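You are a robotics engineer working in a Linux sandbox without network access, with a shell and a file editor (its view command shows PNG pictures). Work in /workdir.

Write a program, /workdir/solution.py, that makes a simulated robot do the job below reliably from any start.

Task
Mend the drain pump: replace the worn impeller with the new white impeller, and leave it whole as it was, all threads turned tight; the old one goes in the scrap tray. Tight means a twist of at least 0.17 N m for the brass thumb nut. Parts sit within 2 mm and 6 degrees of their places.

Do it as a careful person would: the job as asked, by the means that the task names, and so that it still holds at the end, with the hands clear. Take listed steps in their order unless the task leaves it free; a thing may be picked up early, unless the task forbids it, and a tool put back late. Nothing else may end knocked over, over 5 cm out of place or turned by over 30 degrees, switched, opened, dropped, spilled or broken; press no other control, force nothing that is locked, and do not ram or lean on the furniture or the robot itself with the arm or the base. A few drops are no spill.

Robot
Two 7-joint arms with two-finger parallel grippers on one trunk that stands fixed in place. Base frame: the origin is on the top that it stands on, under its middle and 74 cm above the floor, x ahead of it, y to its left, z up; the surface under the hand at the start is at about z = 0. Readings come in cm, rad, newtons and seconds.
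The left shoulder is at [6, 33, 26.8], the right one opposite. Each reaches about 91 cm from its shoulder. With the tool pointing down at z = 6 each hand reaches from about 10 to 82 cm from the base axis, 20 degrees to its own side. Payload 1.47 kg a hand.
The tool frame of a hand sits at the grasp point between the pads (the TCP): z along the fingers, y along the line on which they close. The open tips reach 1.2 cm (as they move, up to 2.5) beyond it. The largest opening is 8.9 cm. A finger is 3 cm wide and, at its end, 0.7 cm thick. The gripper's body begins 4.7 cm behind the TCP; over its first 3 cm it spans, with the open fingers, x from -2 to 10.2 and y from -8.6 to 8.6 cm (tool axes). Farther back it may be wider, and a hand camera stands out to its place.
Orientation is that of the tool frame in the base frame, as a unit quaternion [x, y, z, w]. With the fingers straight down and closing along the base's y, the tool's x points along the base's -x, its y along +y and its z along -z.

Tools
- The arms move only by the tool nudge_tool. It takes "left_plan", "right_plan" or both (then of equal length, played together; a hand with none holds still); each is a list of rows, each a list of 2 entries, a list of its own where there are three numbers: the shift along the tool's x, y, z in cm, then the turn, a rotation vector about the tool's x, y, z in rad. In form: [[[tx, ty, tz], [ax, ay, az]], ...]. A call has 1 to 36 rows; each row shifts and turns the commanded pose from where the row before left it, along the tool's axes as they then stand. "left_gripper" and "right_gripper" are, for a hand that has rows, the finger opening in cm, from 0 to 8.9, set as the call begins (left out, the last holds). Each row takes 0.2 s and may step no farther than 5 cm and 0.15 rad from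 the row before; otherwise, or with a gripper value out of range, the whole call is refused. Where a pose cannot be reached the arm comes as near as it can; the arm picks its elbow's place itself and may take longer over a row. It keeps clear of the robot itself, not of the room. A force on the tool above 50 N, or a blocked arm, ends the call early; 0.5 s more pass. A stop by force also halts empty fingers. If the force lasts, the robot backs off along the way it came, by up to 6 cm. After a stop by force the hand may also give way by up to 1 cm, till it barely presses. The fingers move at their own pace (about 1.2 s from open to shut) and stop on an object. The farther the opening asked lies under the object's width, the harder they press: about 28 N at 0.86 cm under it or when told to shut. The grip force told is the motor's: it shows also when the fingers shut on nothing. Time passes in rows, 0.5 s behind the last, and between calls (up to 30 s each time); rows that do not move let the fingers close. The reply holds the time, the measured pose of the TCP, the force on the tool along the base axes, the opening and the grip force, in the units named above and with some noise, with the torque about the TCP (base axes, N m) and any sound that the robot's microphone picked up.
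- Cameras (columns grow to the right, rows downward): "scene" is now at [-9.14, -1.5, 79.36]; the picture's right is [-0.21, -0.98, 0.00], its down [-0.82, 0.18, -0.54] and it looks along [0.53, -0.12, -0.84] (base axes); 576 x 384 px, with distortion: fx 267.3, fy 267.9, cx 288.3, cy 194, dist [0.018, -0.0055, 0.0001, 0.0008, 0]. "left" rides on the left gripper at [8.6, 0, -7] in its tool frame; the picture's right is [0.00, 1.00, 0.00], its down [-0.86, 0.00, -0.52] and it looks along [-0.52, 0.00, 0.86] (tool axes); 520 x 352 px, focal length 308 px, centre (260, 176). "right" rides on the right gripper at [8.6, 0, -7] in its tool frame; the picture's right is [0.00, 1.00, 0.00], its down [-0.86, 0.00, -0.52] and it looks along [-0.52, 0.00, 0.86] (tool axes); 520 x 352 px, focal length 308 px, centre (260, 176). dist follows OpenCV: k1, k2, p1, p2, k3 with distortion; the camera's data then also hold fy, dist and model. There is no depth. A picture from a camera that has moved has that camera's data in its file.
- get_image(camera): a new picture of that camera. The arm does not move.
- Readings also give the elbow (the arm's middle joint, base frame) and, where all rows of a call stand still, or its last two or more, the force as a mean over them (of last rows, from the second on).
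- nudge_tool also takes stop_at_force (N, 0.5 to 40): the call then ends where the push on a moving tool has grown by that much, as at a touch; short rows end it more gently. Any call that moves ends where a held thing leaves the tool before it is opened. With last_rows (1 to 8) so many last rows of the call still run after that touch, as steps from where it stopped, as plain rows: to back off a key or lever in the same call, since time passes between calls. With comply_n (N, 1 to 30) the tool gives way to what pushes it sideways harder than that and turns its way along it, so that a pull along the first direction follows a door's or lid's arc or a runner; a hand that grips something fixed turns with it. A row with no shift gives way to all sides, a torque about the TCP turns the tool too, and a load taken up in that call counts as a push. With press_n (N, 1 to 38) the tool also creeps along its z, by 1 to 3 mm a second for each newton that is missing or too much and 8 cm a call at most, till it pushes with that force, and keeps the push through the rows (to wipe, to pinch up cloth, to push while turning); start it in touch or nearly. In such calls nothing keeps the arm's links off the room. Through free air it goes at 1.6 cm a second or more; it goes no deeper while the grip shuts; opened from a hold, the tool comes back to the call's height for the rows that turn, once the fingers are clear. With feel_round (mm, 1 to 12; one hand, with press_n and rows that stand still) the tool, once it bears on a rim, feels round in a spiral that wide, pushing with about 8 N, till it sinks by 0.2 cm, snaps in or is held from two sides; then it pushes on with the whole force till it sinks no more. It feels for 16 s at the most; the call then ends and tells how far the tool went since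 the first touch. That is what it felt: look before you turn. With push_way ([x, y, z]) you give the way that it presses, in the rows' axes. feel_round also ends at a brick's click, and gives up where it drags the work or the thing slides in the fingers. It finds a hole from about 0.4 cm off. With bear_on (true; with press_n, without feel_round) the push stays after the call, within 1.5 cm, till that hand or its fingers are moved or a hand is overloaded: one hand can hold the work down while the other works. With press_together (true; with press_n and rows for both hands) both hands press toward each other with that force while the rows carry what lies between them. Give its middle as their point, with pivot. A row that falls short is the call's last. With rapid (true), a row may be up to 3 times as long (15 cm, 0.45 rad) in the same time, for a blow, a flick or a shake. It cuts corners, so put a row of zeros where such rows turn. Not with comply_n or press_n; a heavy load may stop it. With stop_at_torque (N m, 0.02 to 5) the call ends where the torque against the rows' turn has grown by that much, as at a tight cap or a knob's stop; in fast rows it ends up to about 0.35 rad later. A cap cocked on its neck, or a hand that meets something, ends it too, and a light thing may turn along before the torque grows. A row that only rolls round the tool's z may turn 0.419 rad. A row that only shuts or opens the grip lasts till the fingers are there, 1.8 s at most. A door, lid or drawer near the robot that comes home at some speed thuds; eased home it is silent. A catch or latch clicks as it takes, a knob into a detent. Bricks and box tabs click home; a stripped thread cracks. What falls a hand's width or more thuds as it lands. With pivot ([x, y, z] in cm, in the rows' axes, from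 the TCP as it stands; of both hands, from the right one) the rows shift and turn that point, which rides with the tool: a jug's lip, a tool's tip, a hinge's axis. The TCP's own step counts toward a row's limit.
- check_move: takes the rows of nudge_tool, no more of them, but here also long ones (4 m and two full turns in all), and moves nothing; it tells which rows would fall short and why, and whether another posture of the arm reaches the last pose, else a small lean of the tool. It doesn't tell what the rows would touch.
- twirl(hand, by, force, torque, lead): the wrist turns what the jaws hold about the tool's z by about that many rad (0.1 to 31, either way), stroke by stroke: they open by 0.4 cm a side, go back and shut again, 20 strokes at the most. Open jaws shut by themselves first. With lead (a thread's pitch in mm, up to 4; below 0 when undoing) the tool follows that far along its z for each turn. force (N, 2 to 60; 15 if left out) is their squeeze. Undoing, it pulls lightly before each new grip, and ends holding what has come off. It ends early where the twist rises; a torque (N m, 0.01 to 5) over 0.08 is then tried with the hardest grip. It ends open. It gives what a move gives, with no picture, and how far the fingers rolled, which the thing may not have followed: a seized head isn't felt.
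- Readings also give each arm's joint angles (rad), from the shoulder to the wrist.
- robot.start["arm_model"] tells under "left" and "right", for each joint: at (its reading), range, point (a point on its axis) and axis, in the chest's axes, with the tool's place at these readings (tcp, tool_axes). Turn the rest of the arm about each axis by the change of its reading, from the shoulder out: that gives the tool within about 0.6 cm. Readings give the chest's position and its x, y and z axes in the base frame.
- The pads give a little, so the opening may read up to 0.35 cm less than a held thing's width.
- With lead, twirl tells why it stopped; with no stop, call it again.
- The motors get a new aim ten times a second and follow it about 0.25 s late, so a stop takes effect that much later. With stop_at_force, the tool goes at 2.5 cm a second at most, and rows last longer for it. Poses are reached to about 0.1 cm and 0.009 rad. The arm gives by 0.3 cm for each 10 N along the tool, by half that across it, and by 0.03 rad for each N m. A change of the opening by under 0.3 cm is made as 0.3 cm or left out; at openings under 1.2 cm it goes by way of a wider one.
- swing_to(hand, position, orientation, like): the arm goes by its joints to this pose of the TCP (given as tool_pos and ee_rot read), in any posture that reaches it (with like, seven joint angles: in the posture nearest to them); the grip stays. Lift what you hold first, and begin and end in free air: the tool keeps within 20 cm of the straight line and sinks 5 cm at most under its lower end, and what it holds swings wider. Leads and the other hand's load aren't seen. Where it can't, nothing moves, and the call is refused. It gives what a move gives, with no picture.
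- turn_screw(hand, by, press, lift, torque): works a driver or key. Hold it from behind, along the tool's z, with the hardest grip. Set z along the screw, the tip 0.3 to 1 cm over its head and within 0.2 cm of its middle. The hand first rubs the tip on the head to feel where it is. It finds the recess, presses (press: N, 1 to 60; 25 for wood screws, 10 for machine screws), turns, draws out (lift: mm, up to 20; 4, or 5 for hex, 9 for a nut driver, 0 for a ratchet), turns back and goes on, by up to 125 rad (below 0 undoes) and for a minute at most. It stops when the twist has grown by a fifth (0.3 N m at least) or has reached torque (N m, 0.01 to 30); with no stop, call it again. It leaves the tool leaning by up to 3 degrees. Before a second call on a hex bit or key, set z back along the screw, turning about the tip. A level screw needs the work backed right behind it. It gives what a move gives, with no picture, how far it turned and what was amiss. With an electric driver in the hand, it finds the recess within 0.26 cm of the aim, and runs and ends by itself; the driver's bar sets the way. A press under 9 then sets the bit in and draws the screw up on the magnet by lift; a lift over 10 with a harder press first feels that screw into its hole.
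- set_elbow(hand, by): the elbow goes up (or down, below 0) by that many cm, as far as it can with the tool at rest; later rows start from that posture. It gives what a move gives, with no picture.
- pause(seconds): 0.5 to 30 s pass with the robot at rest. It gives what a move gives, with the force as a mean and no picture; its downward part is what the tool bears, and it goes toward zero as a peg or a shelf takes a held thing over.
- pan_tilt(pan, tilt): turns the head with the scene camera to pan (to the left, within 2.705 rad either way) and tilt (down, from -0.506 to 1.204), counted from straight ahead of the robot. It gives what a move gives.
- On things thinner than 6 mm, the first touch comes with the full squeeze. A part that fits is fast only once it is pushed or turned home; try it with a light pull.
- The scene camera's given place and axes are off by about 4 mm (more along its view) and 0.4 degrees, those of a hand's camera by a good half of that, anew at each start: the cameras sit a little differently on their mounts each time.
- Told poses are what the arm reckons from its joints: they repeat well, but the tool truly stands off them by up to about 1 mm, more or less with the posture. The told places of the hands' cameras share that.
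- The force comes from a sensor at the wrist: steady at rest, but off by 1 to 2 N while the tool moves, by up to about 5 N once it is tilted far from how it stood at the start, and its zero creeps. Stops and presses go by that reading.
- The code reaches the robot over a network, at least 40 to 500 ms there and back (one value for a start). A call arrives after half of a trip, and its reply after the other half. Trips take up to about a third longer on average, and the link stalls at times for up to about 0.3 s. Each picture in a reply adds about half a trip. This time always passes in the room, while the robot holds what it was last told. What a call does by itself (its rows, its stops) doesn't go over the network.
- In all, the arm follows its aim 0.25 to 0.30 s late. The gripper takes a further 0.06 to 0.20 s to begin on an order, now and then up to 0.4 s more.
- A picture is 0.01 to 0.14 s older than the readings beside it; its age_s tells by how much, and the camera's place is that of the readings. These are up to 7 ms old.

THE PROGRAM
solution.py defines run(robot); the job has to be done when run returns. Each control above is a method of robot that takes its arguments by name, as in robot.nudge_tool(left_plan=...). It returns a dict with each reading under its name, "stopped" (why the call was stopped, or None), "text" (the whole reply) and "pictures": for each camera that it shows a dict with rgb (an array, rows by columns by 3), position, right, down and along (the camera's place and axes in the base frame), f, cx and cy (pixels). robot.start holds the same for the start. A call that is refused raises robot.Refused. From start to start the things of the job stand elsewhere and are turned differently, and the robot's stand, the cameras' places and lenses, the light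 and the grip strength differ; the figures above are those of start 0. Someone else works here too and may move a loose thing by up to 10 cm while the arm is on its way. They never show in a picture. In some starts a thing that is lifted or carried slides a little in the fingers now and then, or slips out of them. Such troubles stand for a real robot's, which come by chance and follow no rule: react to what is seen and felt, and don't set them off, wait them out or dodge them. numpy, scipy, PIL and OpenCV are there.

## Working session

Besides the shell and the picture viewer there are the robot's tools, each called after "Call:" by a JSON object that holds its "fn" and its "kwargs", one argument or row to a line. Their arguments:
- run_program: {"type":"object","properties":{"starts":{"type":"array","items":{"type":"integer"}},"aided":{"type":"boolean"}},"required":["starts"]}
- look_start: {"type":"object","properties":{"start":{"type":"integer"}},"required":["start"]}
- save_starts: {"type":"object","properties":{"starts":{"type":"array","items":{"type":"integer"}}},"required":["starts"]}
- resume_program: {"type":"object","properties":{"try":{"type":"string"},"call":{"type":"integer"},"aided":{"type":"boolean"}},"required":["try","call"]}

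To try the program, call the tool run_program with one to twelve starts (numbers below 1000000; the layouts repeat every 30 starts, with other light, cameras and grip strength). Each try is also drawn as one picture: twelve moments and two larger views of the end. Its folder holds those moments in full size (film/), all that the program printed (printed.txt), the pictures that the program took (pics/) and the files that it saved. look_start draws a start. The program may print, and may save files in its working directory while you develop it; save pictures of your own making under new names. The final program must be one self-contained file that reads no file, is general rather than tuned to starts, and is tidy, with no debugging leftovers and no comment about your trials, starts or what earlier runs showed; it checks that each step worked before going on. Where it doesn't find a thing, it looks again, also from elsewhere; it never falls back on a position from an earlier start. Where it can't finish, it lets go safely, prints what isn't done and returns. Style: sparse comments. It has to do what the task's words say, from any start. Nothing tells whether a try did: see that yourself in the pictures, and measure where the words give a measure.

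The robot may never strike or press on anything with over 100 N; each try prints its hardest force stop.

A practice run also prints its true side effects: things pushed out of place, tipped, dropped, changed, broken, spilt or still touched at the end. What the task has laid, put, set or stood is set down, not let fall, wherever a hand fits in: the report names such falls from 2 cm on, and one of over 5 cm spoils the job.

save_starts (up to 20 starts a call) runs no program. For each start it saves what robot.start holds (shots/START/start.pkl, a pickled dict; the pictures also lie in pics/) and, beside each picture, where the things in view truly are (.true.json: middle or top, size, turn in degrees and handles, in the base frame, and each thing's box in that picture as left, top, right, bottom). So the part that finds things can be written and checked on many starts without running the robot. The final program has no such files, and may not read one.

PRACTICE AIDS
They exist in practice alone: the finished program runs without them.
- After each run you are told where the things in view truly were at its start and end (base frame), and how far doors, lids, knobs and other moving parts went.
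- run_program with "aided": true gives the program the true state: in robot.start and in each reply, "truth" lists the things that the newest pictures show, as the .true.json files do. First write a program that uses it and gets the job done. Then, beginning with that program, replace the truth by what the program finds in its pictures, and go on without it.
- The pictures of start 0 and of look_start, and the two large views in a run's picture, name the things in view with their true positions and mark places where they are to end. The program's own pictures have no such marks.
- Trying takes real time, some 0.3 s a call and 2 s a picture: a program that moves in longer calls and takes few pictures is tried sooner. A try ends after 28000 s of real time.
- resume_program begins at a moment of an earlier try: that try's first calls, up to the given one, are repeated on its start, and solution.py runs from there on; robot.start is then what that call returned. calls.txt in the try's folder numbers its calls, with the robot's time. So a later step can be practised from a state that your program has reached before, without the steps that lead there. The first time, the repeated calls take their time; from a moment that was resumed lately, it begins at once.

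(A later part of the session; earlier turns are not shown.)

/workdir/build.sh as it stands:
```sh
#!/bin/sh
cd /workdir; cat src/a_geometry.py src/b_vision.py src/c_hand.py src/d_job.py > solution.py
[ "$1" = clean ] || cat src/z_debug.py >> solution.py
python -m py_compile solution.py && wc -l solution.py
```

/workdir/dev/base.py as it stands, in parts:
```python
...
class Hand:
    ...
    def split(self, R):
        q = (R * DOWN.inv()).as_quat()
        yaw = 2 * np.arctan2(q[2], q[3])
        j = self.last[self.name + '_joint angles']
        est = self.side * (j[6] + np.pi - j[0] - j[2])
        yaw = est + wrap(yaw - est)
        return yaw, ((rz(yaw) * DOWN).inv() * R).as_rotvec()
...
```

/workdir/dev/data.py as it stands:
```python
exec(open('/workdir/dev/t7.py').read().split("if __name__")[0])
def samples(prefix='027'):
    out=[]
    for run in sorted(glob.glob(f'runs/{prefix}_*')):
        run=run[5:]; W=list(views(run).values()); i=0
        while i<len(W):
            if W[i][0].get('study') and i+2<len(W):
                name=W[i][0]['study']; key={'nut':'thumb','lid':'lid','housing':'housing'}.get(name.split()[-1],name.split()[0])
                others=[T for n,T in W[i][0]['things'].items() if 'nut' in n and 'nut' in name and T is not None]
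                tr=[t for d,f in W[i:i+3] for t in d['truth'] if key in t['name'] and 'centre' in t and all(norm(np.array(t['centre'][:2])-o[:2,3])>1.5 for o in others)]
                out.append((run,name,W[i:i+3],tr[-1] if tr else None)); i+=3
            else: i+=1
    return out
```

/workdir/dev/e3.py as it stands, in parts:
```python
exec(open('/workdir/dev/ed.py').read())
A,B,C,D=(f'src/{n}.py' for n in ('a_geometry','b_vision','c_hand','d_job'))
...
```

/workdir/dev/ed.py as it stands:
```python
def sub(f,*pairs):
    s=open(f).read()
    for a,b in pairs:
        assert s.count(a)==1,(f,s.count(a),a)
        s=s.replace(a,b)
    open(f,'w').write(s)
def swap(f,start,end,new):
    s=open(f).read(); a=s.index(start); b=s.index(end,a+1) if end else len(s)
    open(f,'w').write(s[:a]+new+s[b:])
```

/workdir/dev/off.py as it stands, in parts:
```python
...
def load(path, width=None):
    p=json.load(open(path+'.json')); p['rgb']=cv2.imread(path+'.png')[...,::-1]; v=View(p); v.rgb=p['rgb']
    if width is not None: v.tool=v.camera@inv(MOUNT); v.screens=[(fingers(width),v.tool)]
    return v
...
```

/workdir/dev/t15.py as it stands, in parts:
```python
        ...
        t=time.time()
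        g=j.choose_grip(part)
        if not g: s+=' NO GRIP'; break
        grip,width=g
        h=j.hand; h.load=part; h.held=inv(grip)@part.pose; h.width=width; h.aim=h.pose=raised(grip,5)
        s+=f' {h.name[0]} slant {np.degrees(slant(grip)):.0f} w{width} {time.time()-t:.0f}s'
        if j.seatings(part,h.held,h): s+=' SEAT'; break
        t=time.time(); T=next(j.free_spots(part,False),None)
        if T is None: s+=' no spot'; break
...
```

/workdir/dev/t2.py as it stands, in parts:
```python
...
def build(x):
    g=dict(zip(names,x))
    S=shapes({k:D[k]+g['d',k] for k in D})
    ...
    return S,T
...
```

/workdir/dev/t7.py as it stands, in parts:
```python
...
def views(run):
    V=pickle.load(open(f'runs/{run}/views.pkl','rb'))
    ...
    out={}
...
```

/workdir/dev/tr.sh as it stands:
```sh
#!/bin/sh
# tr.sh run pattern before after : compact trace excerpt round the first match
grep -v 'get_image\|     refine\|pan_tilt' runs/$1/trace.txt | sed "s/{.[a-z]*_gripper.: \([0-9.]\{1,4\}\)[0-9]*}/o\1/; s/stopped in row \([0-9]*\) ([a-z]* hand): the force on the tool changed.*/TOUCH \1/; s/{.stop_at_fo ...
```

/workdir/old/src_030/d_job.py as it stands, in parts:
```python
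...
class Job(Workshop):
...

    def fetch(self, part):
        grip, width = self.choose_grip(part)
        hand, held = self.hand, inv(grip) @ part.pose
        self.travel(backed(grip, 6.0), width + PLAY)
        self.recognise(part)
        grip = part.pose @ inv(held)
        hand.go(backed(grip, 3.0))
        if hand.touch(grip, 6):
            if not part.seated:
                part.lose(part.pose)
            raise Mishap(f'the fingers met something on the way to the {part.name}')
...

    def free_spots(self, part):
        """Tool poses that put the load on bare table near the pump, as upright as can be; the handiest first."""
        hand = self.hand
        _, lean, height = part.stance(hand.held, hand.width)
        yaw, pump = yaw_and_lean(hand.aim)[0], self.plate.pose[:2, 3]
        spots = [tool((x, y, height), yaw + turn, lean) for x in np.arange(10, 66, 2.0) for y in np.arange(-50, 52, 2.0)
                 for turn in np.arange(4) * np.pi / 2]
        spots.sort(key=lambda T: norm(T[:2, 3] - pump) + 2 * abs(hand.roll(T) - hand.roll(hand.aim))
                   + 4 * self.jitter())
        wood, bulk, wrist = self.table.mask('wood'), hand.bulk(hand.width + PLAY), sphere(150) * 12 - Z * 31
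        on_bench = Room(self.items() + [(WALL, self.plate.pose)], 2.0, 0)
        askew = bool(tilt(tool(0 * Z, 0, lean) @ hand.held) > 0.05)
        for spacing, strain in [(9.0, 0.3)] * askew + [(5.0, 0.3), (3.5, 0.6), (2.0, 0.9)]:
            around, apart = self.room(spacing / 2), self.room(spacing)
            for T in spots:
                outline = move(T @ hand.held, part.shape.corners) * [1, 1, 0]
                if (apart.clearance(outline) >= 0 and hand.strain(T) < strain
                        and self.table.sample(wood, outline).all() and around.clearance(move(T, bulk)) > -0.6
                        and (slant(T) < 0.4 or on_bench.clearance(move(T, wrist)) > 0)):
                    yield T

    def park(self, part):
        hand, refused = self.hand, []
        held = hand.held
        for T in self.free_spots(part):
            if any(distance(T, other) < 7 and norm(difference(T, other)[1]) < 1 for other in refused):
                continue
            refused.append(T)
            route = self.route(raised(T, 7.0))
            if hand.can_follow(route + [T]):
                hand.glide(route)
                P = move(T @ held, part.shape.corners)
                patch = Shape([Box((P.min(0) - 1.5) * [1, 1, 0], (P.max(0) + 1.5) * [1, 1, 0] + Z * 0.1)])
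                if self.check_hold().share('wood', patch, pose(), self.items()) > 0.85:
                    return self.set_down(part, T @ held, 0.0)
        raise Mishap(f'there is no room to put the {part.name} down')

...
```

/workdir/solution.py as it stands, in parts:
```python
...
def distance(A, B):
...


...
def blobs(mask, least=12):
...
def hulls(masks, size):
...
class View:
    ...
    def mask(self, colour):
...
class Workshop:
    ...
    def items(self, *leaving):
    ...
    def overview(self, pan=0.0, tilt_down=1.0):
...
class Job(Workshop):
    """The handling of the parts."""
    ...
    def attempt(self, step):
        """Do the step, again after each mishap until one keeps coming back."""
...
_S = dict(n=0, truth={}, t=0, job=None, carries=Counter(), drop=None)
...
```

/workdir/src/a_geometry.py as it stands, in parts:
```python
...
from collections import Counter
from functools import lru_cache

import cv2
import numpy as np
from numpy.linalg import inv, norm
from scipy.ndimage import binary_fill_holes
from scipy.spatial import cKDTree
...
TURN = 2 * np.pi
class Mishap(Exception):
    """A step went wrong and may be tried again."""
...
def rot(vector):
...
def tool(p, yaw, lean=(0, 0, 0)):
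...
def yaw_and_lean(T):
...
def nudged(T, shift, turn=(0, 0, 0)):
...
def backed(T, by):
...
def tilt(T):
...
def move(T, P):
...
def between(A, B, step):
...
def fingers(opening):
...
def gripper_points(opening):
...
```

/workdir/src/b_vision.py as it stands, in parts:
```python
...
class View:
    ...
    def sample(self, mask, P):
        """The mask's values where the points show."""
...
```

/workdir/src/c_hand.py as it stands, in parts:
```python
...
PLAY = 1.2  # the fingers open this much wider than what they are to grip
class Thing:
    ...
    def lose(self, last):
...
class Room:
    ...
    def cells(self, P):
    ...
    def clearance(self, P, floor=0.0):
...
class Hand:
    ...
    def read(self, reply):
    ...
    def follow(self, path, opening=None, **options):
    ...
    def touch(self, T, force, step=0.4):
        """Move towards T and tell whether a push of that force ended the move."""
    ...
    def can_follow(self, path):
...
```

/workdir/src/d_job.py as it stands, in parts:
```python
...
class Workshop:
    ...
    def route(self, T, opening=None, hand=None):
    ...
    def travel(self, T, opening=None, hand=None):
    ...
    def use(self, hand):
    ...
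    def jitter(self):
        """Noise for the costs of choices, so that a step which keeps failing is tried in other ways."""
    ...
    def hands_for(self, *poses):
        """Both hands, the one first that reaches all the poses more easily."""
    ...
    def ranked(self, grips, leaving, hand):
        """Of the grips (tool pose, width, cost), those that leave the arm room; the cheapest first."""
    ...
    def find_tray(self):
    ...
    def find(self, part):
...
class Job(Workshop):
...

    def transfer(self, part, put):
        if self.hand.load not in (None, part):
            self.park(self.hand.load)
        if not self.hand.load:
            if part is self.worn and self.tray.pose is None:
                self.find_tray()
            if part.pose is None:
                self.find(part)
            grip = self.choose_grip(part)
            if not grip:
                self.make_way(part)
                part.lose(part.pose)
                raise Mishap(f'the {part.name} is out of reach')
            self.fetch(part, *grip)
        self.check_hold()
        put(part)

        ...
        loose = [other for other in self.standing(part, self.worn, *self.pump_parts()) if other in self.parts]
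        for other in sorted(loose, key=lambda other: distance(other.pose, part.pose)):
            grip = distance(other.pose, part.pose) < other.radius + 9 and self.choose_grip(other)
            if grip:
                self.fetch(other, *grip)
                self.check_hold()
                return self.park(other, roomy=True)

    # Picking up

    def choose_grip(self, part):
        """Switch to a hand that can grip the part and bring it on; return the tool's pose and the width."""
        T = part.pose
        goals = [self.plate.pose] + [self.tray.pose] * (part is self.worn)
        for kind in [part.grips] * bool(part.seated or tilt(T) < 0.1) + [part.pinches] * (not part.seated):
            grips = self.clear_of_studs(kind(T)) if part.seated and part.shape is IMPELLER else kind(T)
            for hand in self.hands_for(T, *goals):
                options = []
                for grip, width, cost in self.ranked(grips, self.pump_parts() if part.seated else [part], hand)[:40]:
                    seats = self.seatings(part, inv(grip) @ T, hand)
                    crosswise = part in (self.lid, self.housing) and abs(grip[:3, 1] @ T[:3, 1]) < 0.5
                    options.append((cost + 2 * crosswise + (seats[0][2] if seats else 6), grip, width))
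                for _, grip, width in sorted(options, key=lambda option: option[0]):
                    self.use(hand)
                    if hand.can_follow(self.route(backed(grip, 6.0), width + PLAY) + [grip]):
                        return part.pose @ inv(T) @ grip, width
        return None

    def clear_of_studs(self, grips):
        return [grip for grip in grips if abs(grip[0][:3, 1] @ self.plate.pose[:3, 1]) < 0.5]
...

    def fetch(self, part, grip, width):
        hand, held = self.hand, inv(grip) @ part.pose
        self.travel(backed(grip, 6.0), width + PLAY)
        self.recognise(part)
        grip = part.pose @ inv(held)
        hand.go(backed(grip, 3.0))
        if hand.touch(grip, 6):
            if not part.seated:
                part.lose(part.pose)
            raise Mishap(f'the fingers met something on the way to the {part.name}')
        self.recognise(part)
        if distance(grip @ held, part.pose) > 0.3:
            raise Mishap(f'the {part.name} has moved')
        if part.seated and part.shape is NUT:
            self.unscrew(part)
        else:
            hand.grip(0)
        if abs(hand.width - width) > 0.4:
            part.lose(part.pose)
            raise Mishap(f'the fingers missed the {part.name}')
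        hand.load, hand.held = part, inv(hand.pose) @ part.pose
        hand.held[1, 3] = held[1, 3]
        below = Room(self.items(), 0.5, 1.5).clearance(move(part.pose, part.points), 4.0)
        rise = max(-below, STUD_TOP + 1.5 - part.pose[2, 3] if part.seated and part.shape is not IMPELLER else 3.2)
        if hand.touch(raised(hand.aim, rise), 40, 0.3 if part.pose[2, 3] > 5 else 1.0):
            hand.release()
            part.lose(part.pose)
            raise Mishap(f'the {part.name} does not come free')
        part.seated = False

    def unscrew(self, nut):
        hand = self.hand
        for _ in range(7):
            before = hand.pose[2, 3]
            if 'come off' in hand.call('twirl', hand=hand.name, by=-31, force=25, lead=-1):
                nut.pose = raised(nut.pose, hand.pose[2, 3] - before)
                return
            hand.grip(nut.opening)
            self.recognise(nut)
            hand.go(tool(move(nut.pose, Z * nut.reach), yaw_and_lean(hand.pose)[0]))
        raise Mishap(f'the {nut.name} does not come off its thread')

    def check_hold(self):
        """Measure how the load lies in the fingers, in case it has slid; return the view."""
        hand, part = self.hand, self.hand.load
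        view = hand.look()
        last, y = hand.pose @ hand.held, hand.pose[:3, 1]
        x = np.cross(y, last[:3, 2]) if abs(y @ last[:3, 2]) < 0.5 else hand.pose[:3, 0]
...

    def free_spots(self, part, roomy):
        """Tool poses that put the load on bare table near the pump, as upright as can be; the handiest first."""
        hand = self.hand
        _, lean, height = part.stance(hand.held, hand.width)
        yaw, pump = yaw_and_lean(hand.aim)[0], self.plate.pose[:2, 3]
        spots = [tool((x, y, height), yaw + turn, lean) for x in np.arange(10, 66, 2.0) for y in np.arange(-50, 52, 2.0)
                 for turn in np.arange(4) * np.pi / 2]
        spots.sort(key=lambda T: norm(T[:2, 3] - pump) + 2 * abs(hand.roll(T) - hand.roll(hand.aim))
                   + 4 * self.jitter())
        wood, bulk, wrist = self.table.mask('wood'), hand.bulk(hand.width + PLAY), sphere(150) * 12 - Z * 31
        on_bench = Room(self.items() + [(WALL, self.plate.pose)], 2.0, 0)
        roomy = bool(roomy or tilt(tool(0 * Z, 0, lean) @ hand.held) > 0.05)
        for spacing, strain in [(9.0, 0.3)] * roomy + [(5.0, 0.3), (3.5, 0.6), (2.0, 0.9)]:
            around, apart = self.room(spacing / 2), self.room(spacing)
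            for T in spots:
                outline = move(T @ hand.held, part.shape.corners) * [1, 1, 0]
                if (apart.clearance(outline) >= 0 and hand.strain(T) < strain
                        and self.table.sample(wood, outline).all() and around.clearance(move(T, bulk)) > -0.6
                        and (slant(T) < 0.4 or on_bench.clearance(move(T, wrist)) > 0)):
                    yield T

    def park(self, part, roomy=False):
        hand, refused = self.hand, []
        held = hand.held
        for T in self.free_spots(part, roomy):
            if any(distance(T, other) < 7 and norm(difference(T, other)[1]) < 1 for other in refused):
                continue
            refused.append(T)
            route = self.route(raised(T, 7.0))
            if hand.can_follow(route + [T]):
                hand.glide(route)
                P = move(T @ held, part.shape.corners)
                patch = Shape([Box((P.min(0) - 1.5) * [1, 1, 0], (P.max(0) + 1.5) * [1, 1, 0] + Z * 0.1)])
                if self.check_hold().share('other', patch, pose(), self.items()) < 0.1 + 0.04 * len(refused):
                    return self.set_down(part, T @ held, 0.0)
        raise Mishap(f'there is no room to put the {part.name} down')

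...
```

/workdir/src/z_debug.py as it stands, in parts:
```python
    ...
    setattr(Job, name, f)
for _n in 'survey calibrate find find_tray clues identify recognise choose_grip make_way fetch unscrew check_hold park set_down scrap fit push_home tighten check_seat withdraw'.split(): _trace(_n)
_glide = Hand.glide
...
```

View /workdir/v/x.png

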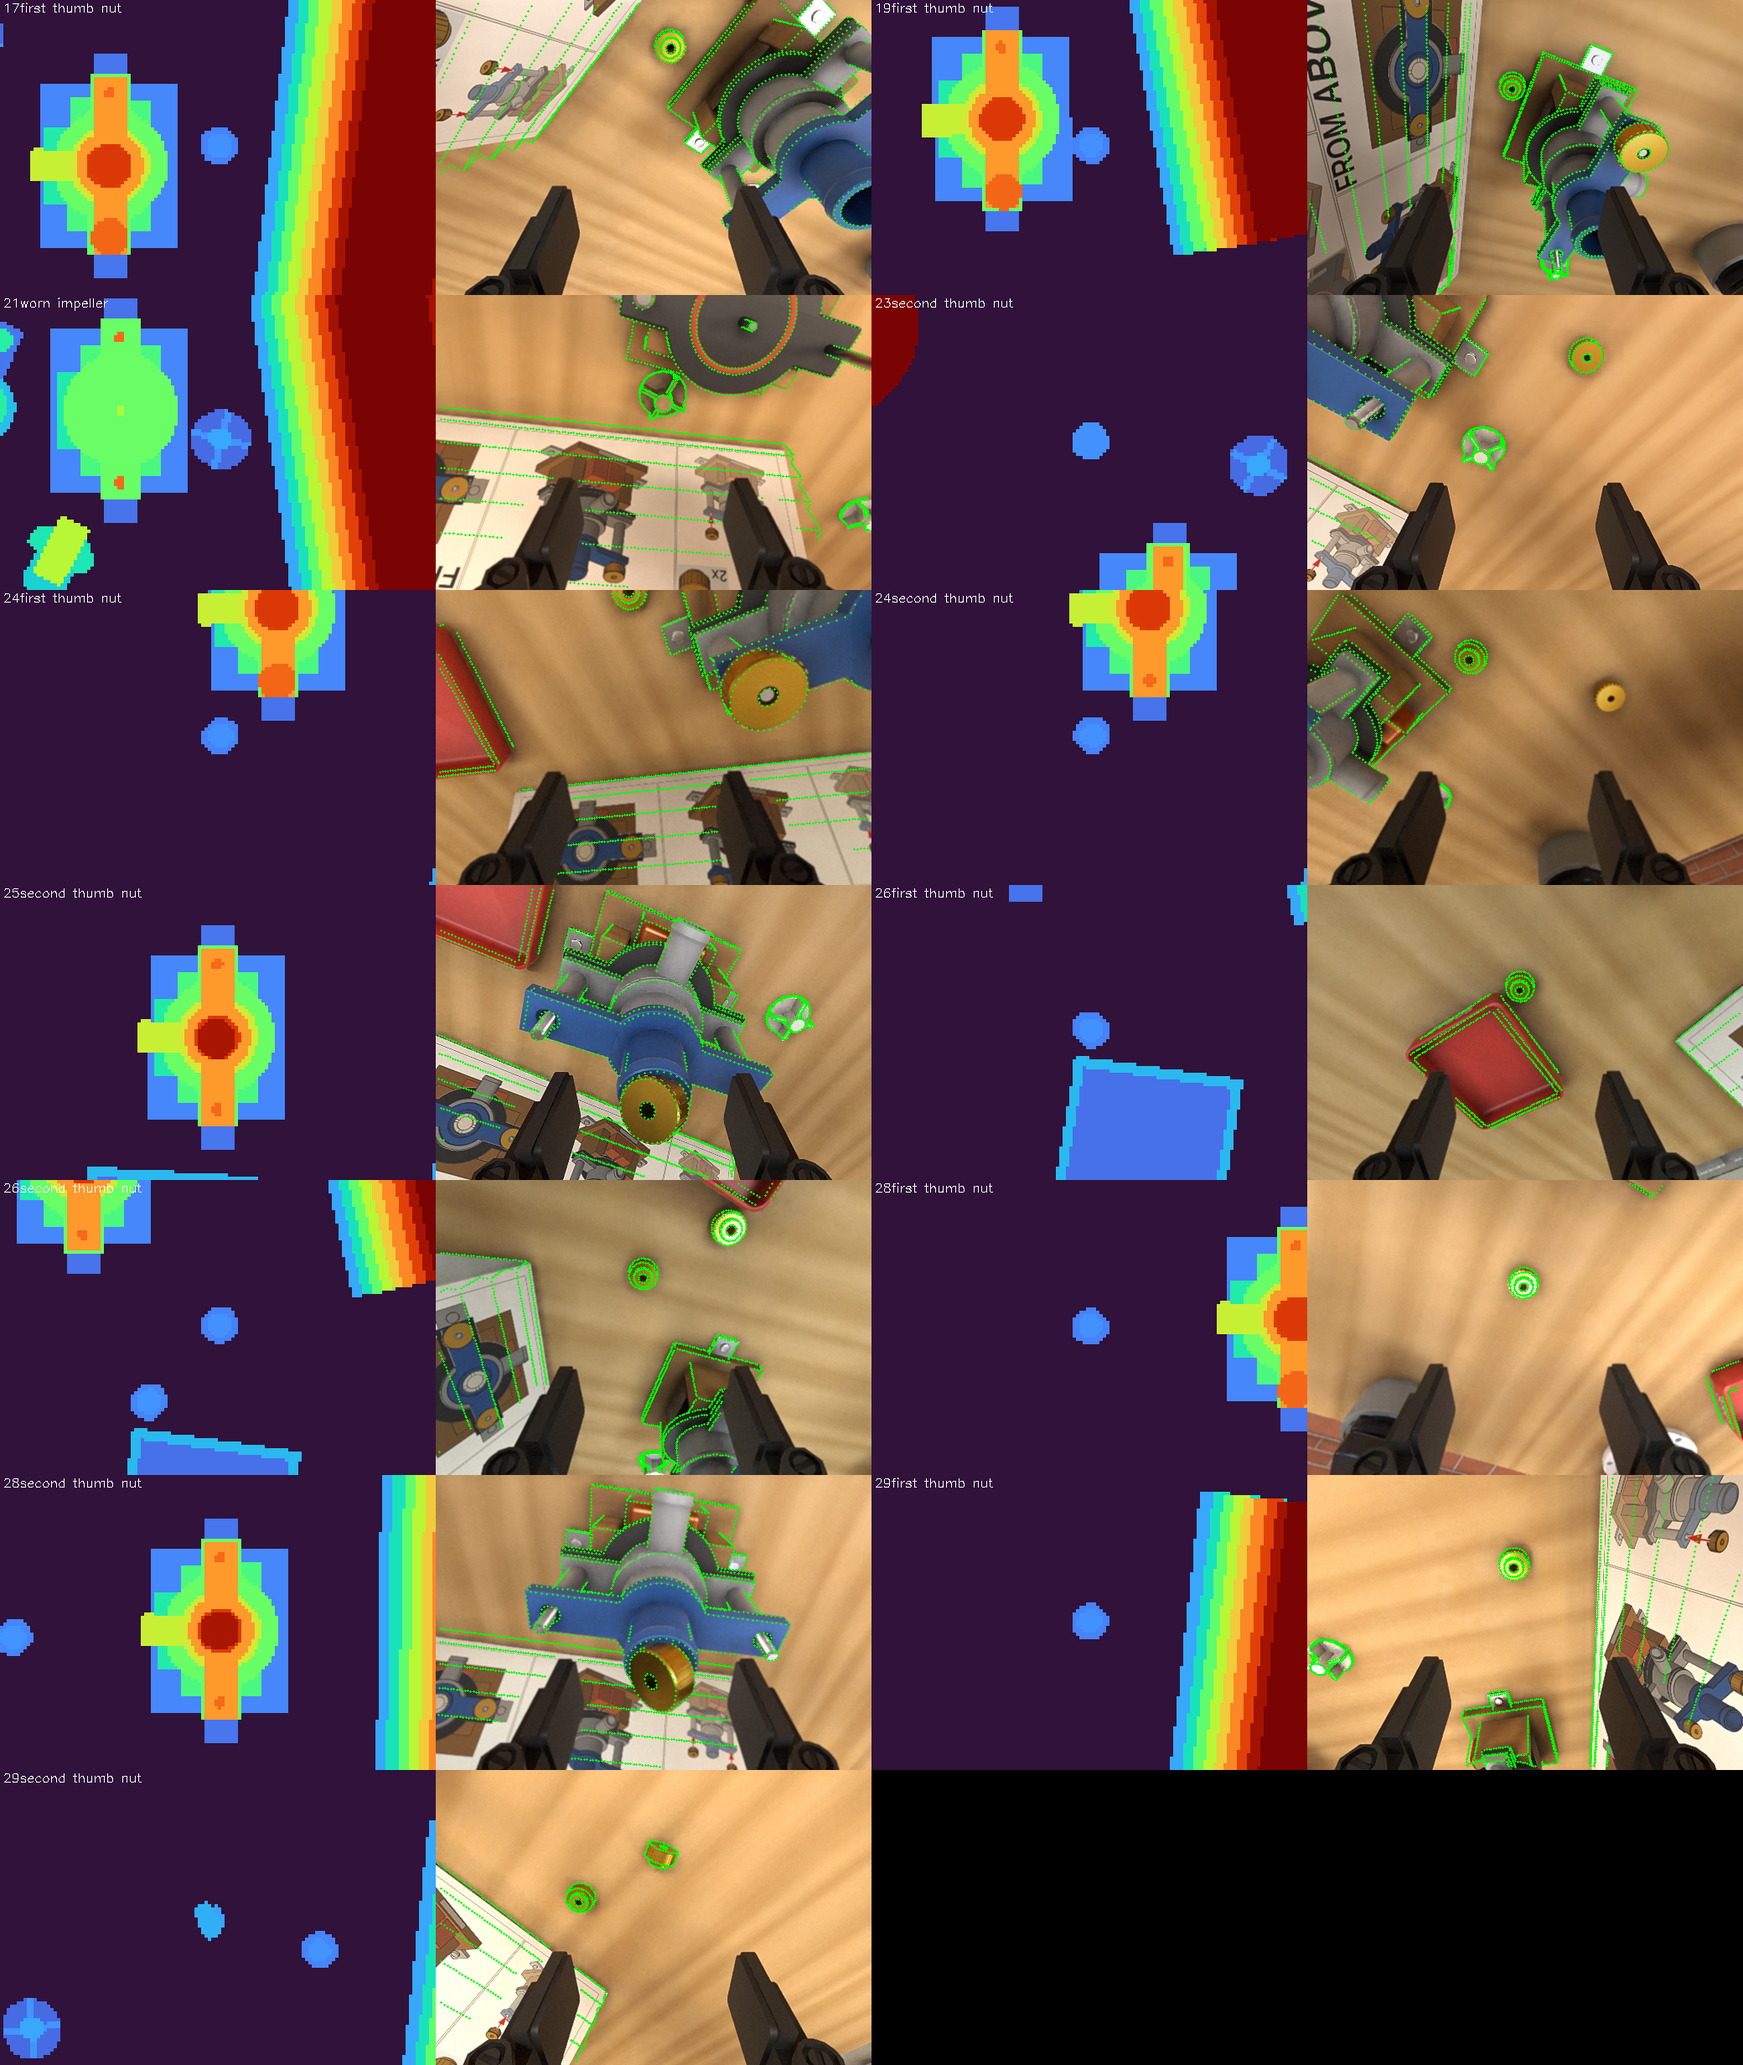

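```bash
cd /workdir; cat > /tmp/e.py <<'EOF'
exec(open('dev/ed.py').read())
swap('src/d_job.py','    def transfer(self, part, put):','    # Picking up','''    def transfer(self, part, put):
        if self.hand.load is not part:
            if part is self.worn and self.tray.pose is None:
                self.find_tray()
            if part.pose is None:
                self.find(part)
            self.fetch(part)
        self.check_hold()
        put(part)

''')
sub('src/d_job.py',
("""        return None

    def clear""","""        if not part.seated:
            self.drag(part)
        part.lose(part.pose)
        raise Mishap(f'there was no room to grip the {part.name}')

    def drags(self, part, hand):
        \"\"\"Poses of the shut fingers on top of the part, each with a shift that brings it into the open.\"\"\"
        P, room, touches = move(part.pose, part.points), self.room(0.25, part), []
        top = P[P[:, 2] > P[:, 2].max() - 0.1].mean(0)
        for yaw, x, y in product(np.arange(16) * TURN / 16, np.arange(-3, 4) * 0.25, np.arange(-4, 3) * 0.25):
            tips = move(tool(0 * Z, yaw, (x, y, 0)), fingers(0).corners)
            lowest = tips[tips[:, 2] < tips[:, 2].min() + 0.05].mean(0)
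            touches.append((tool(top - lowest, yaw, (x, y, 0)), -PLAY, 0))
        touches = self.ranked(touches, [part], hand)[:60]
        space = room.CELL * distance_transform_edt(room.top < P[:, 2].min() + 0.6).T

        def freedom(shift, enough):
            return np.minimum(space[tuple(room.cells(P + shift).T)], enough).mean()

        shifts = [rot(Z * TURN * k / 36) @ X * length for k in range(36) for length in (3, 6, 9, 12)]
        for shift in sorted(shifts, key=lambda s: 0.2 * norm(s) - freedom(s, 6) + 0.3 * self.jitter()):
            way = np.linspace(0 * Z, shift, 13)
            if (freedom(shift, 6) > freedom(0, 6) + 1 and self.table.sample(self.bench, (top + 2 * shift) * [1, 1, 0])
                    and min(freedom(s, 1) for s in way) > freedom(0, 1) - 0.04):
                for T, _, _ in touches:
                    if room.clearance(np.vstack([move(T, gripper_points(0)) + s for s in way])) > -0.05:
                        yield T, shift

    def drag(self, part):
        for hand in self.hands_for(part.pose):
            for T, shift in islice(self.drags(part, hand), 12):
                self.use(hand)
                if hand.can_follow(self.route(backed(T, 6.0)) + between(T, nudged(T, shift), 1.0)):
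                    self.travel(backed(T, 6.0), 0)
                    hand.touch(T, 4)
                    hand.follow(between(hand.aim, nudged(hand.aim, shift), 0.4), press_n=4, push_way=list(-T[2, :3]))
                    hand.touch(backed(hand.aim, 6.0), 15, 1.0)
                    part.pose = nudged(part.pose, shift)
                    return

    def clear"""),
("""    def fetch(self, part, grip, width):
""","""    def fetch(self, part):
        grip, width = self.choose_grip(part)
"""),
("def free_spots(self, part, roomy):","def free_spots(self, part):"),
("""        roomy = bool(roomy or tilt(tool(0 * Z, 0, lean) @ hand.held) > 0.05)
        for spacing, strain in [(9.0, 0.3)] * roomy +""","""        askew = bool(tilt(tool(0 * Z, 0, lean) @ hand.held) > 0.05)
        for spacing, strain in [(9.0, 0.3)] * askew +"""),
("def park(self, part, roomy=False):","def park(self, part):"),
("self.free_spots(part, roomy):","self.free_spots(part):"))
sub('src/a_geometry.py',("from functools import lru_cache\n","from functools import lru_cache\nfrom itertools import islice, product\n"),("import binary_fill_holes","import binary_fill_holes, distance_transform_edt"))
sub('src/z_debug.py',("choose_grip make_way fetch","choose_grip drag fetch"))
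sub('dev/t15.py',("        g=j.choose_grip(part)\n        if not g: s+=' NO GRIP'; break\n        grip,width=g\n",
"""        def drag(part):
            global s
            for h in j.hands_for(part.pose):
                o=next(j.drags(part,h),None)
                if o: s+=f' DRAG {h.name[0]} {np.round(np.r_[yaw_and_lean(o[0])],2)} {np.round(o[1],1)} {time.time()-t:.0f}s'; j.dragged=nudged(part.pose,o[1]); return
        j.drag=drag; j.dragged=None
        try: grip,width=j.choose_grip(part)
        except Mishap:
            if j.dragged is None: s+=' NO GRIP'; break
            part.pose=j.dragged; continue
"""),("j.free_spots(part,False)","j.free_spots(part)"))
EOF
python /tmp/e.py; ./build.sh; python dev/t15.py 'start17 first|start19 first|start21 worn'; grep -B1 'NO GRIP' /tmp/t15a.txt /tmp/t15b.txt | grep 'NO GRIP'
```

```text
1643 solution.py
17 first th at [45. -3.  1.] | tilt 180 DRAG l [-0.39  0.75 -0.5  -0.  ] [-2.1 11.8  0. ] 1s | tilt 180 l slant 0 w2.5 0s put slant 63 tilt 117 gap 0.13 1s | tilt 89 l slant 9 w2.5 0s put slant 32 tilt 66 gap 0.00 1s | tilt 0 l slant 0 w2.5 0s SEAT
19 first th at [ 39. -12.   1.] | tilt 180 DRAG l [ 0.39 -0.75 -0.25 -0.  ] [ -0. -12.   0.] 1s | tilt 180 l slant 0 w2.5 0s put slant 66 tilt 114 gap 0.43 1s | tilt 89 l slant 9 w2.5 0s put slant 60 tilt 20 gap -0.00 1s | tilt 0 l slant 0 w2.5 0s SEAT
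21 worn imp at [39.  3.  0.] | tilt 0 DRAG l [1.18 0.   0.   0.  ] [-0. -9.  0.] 1s | tilt 0 r slant 9 w4.2 0s SEAT
/tmp/t15a.txt:17 first th at [45. -3.  1.] | tilt 180 NO GRIP
/tmp/t15a.txt:17 second t at [45. -3.  1.] | tilt 180 NO GRIP
/tmp/t15a.txt:19 first th at [ 39. -12.   1.] | tilt 180 NO GRIP
/tmp/t15a.txt:21 worn imp at [39.  3.  0.] | tilt 0 NO GRIP
```

```bash
cd /workdir; cat > dev/mkresume.py <<'EOF'
# mkresume.py run:n:part-regex ... : solution.py that takes up the job's state at those calls and parks that part
exec(open('/workdir/dev/t14.py').read().split("if __name__=='__main__'")[0])
import os
S=[]
for a in sys.argv[1:]:
    run,n,name=a.split(':'); W=views(run); n=min(k for k in W if k>=int(n)); d,f=W[n]
    tr=[t['centre'] for t in d['truth'] if 'centre' in t and {'first':'thumb','second':'thumb'}.get(name,name) in t['name']]
    S.append(dict(tool=d['tool'].tolist(),hand=d['hand'],mount=(inv(d['tool'])@d['camera']).tolist(),things={k:None if T is None else T.tolist() for k,T in d['things'].items()},name=name))
    print(run,'call',n,name,tr,d['load'])
os.system('./build.sh')
open('solution.py','a').write('''
_NDROPS = 0; _LIMIT = 1e9
_STATES = %r
def _run(robot):
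    robot.start = dict(robot.start, pictures={c: robot.get_image(camera=c)['pictures'][c] for c in ('left', 'right')})
    job = Job(robot); _S['job'] = job
    hand = min(((h, s) for h in job.hands for s in _STATES if s['hand'] == h.name), key=lambda hs: distance(hs[0].pose, np.array(hs[1]['tool'])))
    hand, s = hand; job.hand = hand; hand.mount = np.array(s['mount'])
    for t in job.things: t.pose = None if s['things'].get(t.name) is None else np.array(s['things'][t.name]); t.seated = False
    for p in job.parts: p.seated = p.pose is not None and distance(p.pose, job.plate.pose @ p.seat) < 0.3
    hand.pump = job.plate.pose; part = next(p for p in job.parts if s['name'] in p.name); part.lose(hand.pose)
    job.table = job.overview(); job.bench = hulls(blobs(job.table.mask('wood'))[:1], job.table.size)
    global _LIMIT; _LIMIT = _S['t'] + 700
    try: job.attempt(lambda: job.transfer(part, job.scrap if part is job.worn else job.park)); print('Stopped: done')
    except Mishap as e: print('Stopped:', e)
'''%S)
EOF
python - <<'EOF'
exec(open('/workdir/dev/t14.py').read().split("if __name__=='__main__'")[0])
for run,name,W,tr in samples():
    if re.search('start17 first|start19 first|start21 worn',run+' '+name): print(run,name,[d['n'] for d,f in W],W[0][0]['things'][name] is None)
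EOF
for s in 44 48 36 41; do echo $s; W=130 dev/tr.sh 030_start$s '!! choose_grip\|!! park: there' 6 0 | grep -v '^--'; done; sed -n '38,42p' runs/027_start17/calls.txt | cut -c1-100
```

```text
027_start17 first thumb nut [38, 40, 42] True
027_start19 first thumb nut [41, 43, 45] True
027_start21 worn impeller [142, 144, 146] True
44
#349 l n15 o7.0 t1011 p[27.01,-6.99,21.83] y2.52 l[0.0,0.0] F[0.3,-0.6,0.2] w6.97 g0.0 j[0.7,-0.1,0.4,2.1,0.0,1.1,0.4] 
#351 l n15 o7.0 t1016 p[26.98,-6.97,15.47] y1.01 l[0.0,0.0] F[0.1,-0.8,-0.1] w6.97 g0.0 j[0.7,0.0,0.4,2.2,-0.0,0.9,-1.0] 
#353 l n17 o7.0 t1021 p[21.04,-6.99,12.72] y-0.60 l[-0.0,0.0] F[0.1,-0.5,-0.2] w6.97 g0.0 j[0.8,0.0,0.4,2.3,-0.0,0.8,-2.5] 
   clues first thumb nut [[27.5,-7.0,0.7]] [([27.3,-6.8,1.3],145.0,90,[-0.5,3.0]),([23.6,-6.0,0.8],67.0,0,[0.0,1.5])] cpu 0.1
   identify first thumb nut True [26.88,-7.47,1.25] yaw -37.5 tilt 90.5 False [([27.3,-6.8,1.3],145.0,90,[-0.5,3.0]),([23.6,-6.0,0
== fetch first thumb nut t1021
!! choose_grip: the first thumb nut is out of reach [([27.3,-6.8,1.3],145.0,90,[-0.5,3.0]),([23.6,-6.0,0.8],67.0,0,[0.0,1.5])]
48
#124 set_e r n0 {'by': 20} t638 p[40.01,17.94,12.69] y3.67 l[-0.0,-0.01] F[-0.6,-0.6,-0.4] w6.99 g0.1 j[0.8,0.6,0.2,1.5,-0.1,1.0,0
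#125 r n14 o7.0 t642 p[42.98,15.02,22.35] y-1.19 l[-0.0,0.0] F[-0.6,-1.0,-0.3] w6.99 g0.1 j[0.6,0.5,0.5,1.4,-0.2,1.3,-0.9] 
#127 r n14 o7.0 t646 p[42.92,14.99,15.58] y0.31 l[0.0,-0.0] F[-0.3,-0.6,-0.3] w6.99 g0.0 j[0.4,0.6,0.7,1.5,-0.4,1.1,-2.3] 
   clues second thumb nut [[43.0,15.0,0.7]] [([22.0,-6.0,0.8],143.0,0,[0.0,1.5]),([42.9,14.9,1.2],-172.0,90,[-0.3,2.7])] cpu 0.1
   identify second thumb nut True [43.03,14.25,1.25] yaw 7.7 tilt 90.4 False [([22.0,-6.0,0.8],143.0,0,[0.0,1.5]),([42.9,14.9,1.2]
== fetch second thumb nut t646
!! choose_grip: the second thumb nut is out of reach [([22.0,-6.0,0.8],143.0,0,[0.0,1.5]),([42.9,14.9,1.2],-172.0,90,[-0.3,2.7])]
36
#405 l n4  t1138 p[28.06,37.92,16.75] y3.66 l[-0.66,-1.05] F[-0.4,1.4,0.4] w2.08 g28.1 j[0.5,0.6,-1.2,2.2,0.6,2.1,-0.7] 
   held True [4.67,-0.0,-0.74] [-0.002,-2.804,-0.008] [31.18,38.49,13.25] yaw 20.5 tilt 124.8 [([29.5,36.1,12.7],140.0,125,[5.1,20
#408 l n13  t1142 p[42.0,36.03,16.75] y-1.05 l[-0.66,-1.05] F[-0.8,1.1,0.1] w2.08 g27.7 j[1.5,0.9,-2.0,3.0,2.1,1.7,0.3] 
   held True [4.67,-0.0,-0.74] [-0.003,-2.804,-0.008] [41.43,39.14,13.24] yaw 110.5 tilt 124.7 [([43.8,37.5,12.7],-130.0,125,[5.1,
#411 l n4  t1144 p[34.01,41.98,16.79] y-1.05 l[-0.66,-1.05] F[-0.7,1.1,0.2] w2.08 g27.7 j[1.4,0.5,-2.5,3.0,1.5,1.6,-0.0] 
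   held True [4.67,-0.0,-0.73] [-0.003,-2.805,-0.009] [33.44,45.1,13.28] yaw 110.5 tilt 124.7 [([35.8,43.5,12.8],-130.0,125,[5.2,2
!! park: there is no room to put the housing down [([35.8,43.5,12.8],-130.0,125,[5.2,20.4])]
41
   held True [5.08,-0.02,0.25] [2.529,0.329,1.592] [61.84,31.4,10.92] yaw 80.3 tilt 55.4 [([63.0,28.7,11.4],19.0,55,[4.0,18.9])]
#296 l n36  t1024 p[51.13,42.67,15.32] y0.90 l[0.33,-1.05] F[-0.3,0.0,0.6] w4.24 g27.5 j[1.3,-0.9,-1.4,2.8,-2.4,1.3,-0.8] 
#297 l n2  t1025 p[53.98,44.08,15.34] y0.67 l[0.33,-1.05] F[-0.4,0.0,0.6] w4.24 g27.6 j[1.2,-1.0,-1.6,2.7,-2.6,0.9,-0.9] 
   held True [5.09,-0.02,0.25] [2.525,0.33,1.597] [52.67,41.93,10.91] yaw 170.6 tilt 55.1 [([55.4,43.2,11.4],109.0,55,[3.9,18.8])]
#300 l n3  t1028 p[64.0,43.98,15.3] y0.66 l[0.33,-1.05] F[-0.1,0.0,0.4] w4.24 g27.0 j[1.6,-1.0,-1.7,2.3,-2.5,0.9,-1.0] 
   held True [5.09,-0.02,0.24] [2.524,0.33,1.599] [62.69,41.84,10.87] yaw 170.6 tilt 55.0 [([65.4,43.1,11.3],109.0,55,[3.9,18.8])]
!! park: there is no room to put the housing down [([65.4,43.1,11.3],109.0,55,[3.9,18.8])]
38 260.5 s get_image
39 265.3 s nudge_tool
40 265.4 s get_image
41 269.6 s nudge_tool
42 269.7 s get_image
```

```bash
cd /workdir; for s in 36 41; do grep -n 'identify housing' -B6 runs/030_start$s/trace.txt | grep 'get_image\|identify' | cut -c1-150; done; python dev/mkresume.py 027_start17:42:first 027_start19:45:first 027_start21:146:worn 030_start48:128:second 030_start44:354:first
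```

```text
579-#328 get_image {'camera': 'left'}
581-#330 get_image {'camera': 'left'}
583-#332 get_image {'camera': 'left'}
585:   identify housing True [19.34, 16.94, 5.47] yaw -144.9 tilt 141.9 False [([18.8, 17.2, 2.5], -62.0, 142, [-3.2, 8.2])] cpu 2.8
253-#132 get_image {'camera': 'right'}
255-#134 get_image {'camera': 'right'}
257-#136 get_image {'camera': 'right'}
259:   identify housing True [31.46, 9.16, 5.45] yaw 147.5 tilt 142.1 False [([31.5, 9.8, 2.5], -130.0, 142, [-3.2, 8.2])] cpu 3.1
1643 solution.py
027_start17 call 42 first [] None
027_start19 call 45 first [[38.4, -12.0, 0.8], [31.8, -15.4, 13.5]] None
027_start21 call 146 worn [[39.3, 2.8, 1.2]] None
030_start48 call 128 second [[22.0, -6.0, 0.8], [42.9, 14.9, 1.2]] None
030_start44 call 354 first [[27.3, -6.8, 1.3], [23.6, -6.0, 0.8]] None
```

Call:
{"fn": "resume_program", "kwargs": {
  "try": "027_start17",
  "call": 42,
  "aided": true
}}

```text
start 17: the program crashed; ended at 270 s after 0 calls; force stops 0; side effects: none; picture: runs/032_start17/film.png
truly, at the start (base frame, cm): white impeller middle [26.7, 4.6, 1.2], turned -110.0 degrees; pump housing middle [35.3, -5.0, 9.4], turned -90.0 degrees; inlet lid middle [36.8, -5.0, 13.6], turned -90.0 degrees; brass thumb nut middle [36.8, 0.4, 13.5], turned -90.0 degrees; brass thumb nut middle [36.8, -10.4, 13.5], turned -90.0 degrees; scrap tray inside top [32.0, -29.3, 0.3], turned -109.0 degrees; scrap tray middle [32.0, -29.3, 1.4], turned -109.0 degrees; leaflet middle [57.9, -10.6, 13.3], turned -97.0 degrees
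truly, at the end (base frame, cm): 
Traceback (most recent call last):
  File "solution.py", line 1632, in run
    rng = np.random.default_rng(int(np.asarray(robot.start['pictures']['scene']['rgb']).sum()))
                                               ~~~~~~~~~~~~~~~~~~~~~~~^^^^^^^^^
KeyError: 'scene'
```

Call:
{"fn": "resume_program", "kwargs": {
  "try": "027_start19",
  "call": 45,
  "aided": true
}}

```text
start 19: the program crashed; ended at 307 s after 0 calls; force stops 0; side effects: none; picture: runs/033_start19/film.png
truly, at the start (base frame, cm): white impeller middle [22.8, 12.8, 1.2], turned 178.0 degrees; pump housing middle [30.3, -10.0, 9.4], turned -90.0 degrees; inlet lid middle [31.8, -10.0, 13.6], turned -90.0 degrees; brass thumb nut middle [31.8, -4.6, 13.5], turned -90.0 degrees; brass thumb nut middle [31.8, -15.4, 13.5], turned -90.0 degrees; worn impeller middle [31.8, -10.0, 8.0], turned -90.0 degrees; scrap tray inside top [33.8, -47.1, 0.3], turned -91.0 degrees; leaflet middle [49.6, 0.9, 13.3], turned -80.0 degrees; scrap tray middle [33.8, -47.1, 1.4], turned -91.0 degrees
truly, at the end (base frame, cm): white impeller middle [22.8, 12.8, 1.2], turned 178.0 degrees; pump housing middle [30.3, -10.0, 9.4], turned -90.0 degrees; inlet lid middle [31.8, -10.0, 13.6], turned -90.0 degrees; brass thumb nut middle [38.4, -12.0, 0.8], turned -155.0 degrees; brass thumb nut middle [31.8, -15.4, 13.5], turned -90.0 degrees; scrap tray inside top [33.8, -47.1, 0.3], turned -91.0 degrees; leaflet middle [49.7, 0.9, 13.3], turned -80.0 degrees; scrap tray middle [33.8, -47.1, 1.4], turned -91.0 degrees
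Traceback (most recent call last):
  File "solution.py", line 1632, in run
    rng = np.random.default_rng(int(np.asarray(robot.start['pictures']['scene']['rgb']).sum()))
                                               ~~~~~~~~~~~~~~~~~~~~~~~^^^^^^^^^
KeyError: 'scene'
```

```bash
cd /workdir; sed -i "s/np.asarray(robot.start\['pictures'\]\['scene'\]\['rgb'\])/np.asarray(next(iter(robot.start['pictures'].values()))['rgb'])/" src/z_debug.py; python - <<'EOF'
import pickle; print(list(pickle.load(open('/workdir/shots/2/start.pkl','rb'))['pictures']))
EOF
python dev/mkresume.py 027_start17:42:first 027_start19:45:first 027_start21:146:worn 030_start48:128:second 030_start44:354:first 030_start36:332:housing 030_start41:136:housing
```

```text
['scene', 'right', 'left']
1643 solution.py
027_start17 call 42 first [] None
027_start19 call 45 first [[38.4, -12.0, 0.8], [31.8, -15.4, 13.5]] None
027_start21 call 146 worn [[39.3, 2.8, 1.2]] None
030_start48 call 128 second [[22.0, -6.0, 0.8], [42.9, 14.9, 1.2]] None
030_start44 call 354 first [[27.3, -6.8, 1.3], [23.6, -6.0, 0.8]] None
030_start36 call 332 housing [[18.8, 17.2, 2.5]] None
030_start41 call 136 housing [[31.5, 9.8, 2.5]] None
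```

Call:
{"fn": "resume_program", "kwargs": {
  "try": "027_start17",
  "call": 42,
  "aided": true
}}

```text
start 17: the program ran to its end; ended at 527 s after 123 calls; force stops 0; side effects: none; picture: runs/034_start17/film.png
truly, at the start (base frame, cm): white impeller middle [26.7, 4.6, 1.2], turned -110.0 degrees; pump housing middle [35.3, -5.0, 9.4], turned -90.0 degrees; inlet lid middle [36.8, -5.0, 13.6], turned -90.0 degrees; brass thumb nut middle [36.8, 0.4, 13.5], turned -90.0 degrees; brass thumb nut middle [36.8, -10.4, 13.5], turned -90.0 degrees; scrap tray inside top [32.0, -29.3, 0.3], turned -109.0 degrees; scrap tray middle [32.0, -29.3, 1.4], turned -109.0 degrees; leaflet middle [57.9, -10.6, 13.3], turned -97.0 degrees
truly, at the end (base frame, cm): white impeller middle [26.7, 4.6, 1.2], turned -110.0 degrees; pump housing middle [35.3, -5.0, 9.4], turned -90.0 degrees; inlet lid middle [36.8, -5.0, 13.6], turned -90.0 degrees; brass thumb nut middle [42.1, 18.6, 0.8], turned -7.0 degrees; brass thumb nut middle [36.8, -10.4, 13.5], turned -90.0 degrees; scrap tray inside top [32.0, -29.3, 0.3], turned -109.0 degrees
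there was no room to grip the first thumb nut.
the first thumb nut slipped out of the fingers.
the left arm did not get to its goal.
the left arm did not get to its goal.
the left arm did not get to its goal.
the left arm did not get to its goal.
the left arm did not get to its goal.
the left arm did not get to its goal.
the left arm did not get to its goal.
Stopped: the left arm did not get to its goal
cpu 12
```

Call:
{"fn": "resume_program", "kwargs": {
  "try": "027_start19",
  "call": 45,
  "aided": true
}}

```text
start 19: the program ran to its end; ended at 575 s after 136 calls; force stops 0; side effects: none; picture: runs/035_start19/film.png
truly, at the start (base frame, cm): white impeller middle [22.8, 12.8, 1.2], turned 178.0 degrees; pump housing middle [30.3, -10.0, 9.4], turned -90.0 degrees; inlet lid middle [31.8, -10.0, 13.6], turned -90.0 degrees; brass thumb nut middle [31.8, -4.6, 13.5], turned -90.0 degrees; brass thumb nut middle [31.8, -15.4, 13.5], turned -90.0 degrees; worn impeller middle [31.8, -10.0, 8.0], turned -90.0 degrees; scrap tray inside top [33.8, -47.1, 0.3], turned -91.0 degrees; leaflet middle [49.6, 0.9, 13.3], turned -80.0 degrees; scrap tray middle [33.8, -47.1, 1.4], turned -91.0 degrees
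truly, at the end (base frame, cm): white impeller middle [22.8, 12.8, 1.2], turned 178.0 degrees; pump housing middle [30.3, -10.0, 9.4], turned -90.0 degrees; inlet lid middle [31.8, -10.0, 13.6], turned -90.0 degrees; brass thumb nut middle [56.7, -29.5, 1.2], turned -74.0 degrees; brass thumb nut middle [31.8, -15.4, 13.5], turned -90.0 degrees; worn impeller middle [31.8, -10.0, 8.0], turned -90.0 degrees; scrap tray inside top [33.8, -47.1, 0.3], turned -91.0 degrees; leaflet middle [49.7, 0.9, 13.3], turned -80.0 degrees; scrap tray middle [33.8, -47.1, 1.4], turned -91.0 degrees
there was no room to grip the first thumb nut.
the first thumb nut may not stand upright yet.
the right arm did not get to its goal.
the right arm did not get to its goal.
the right arm did not get to its goal.
the right arm did not get to its goal.
the right arm did not get to its goal.
the right arm did not get to its goal.
the right arm did not get to its goal.
Stopped: the right arm did not get to its goal
cpu 13
```

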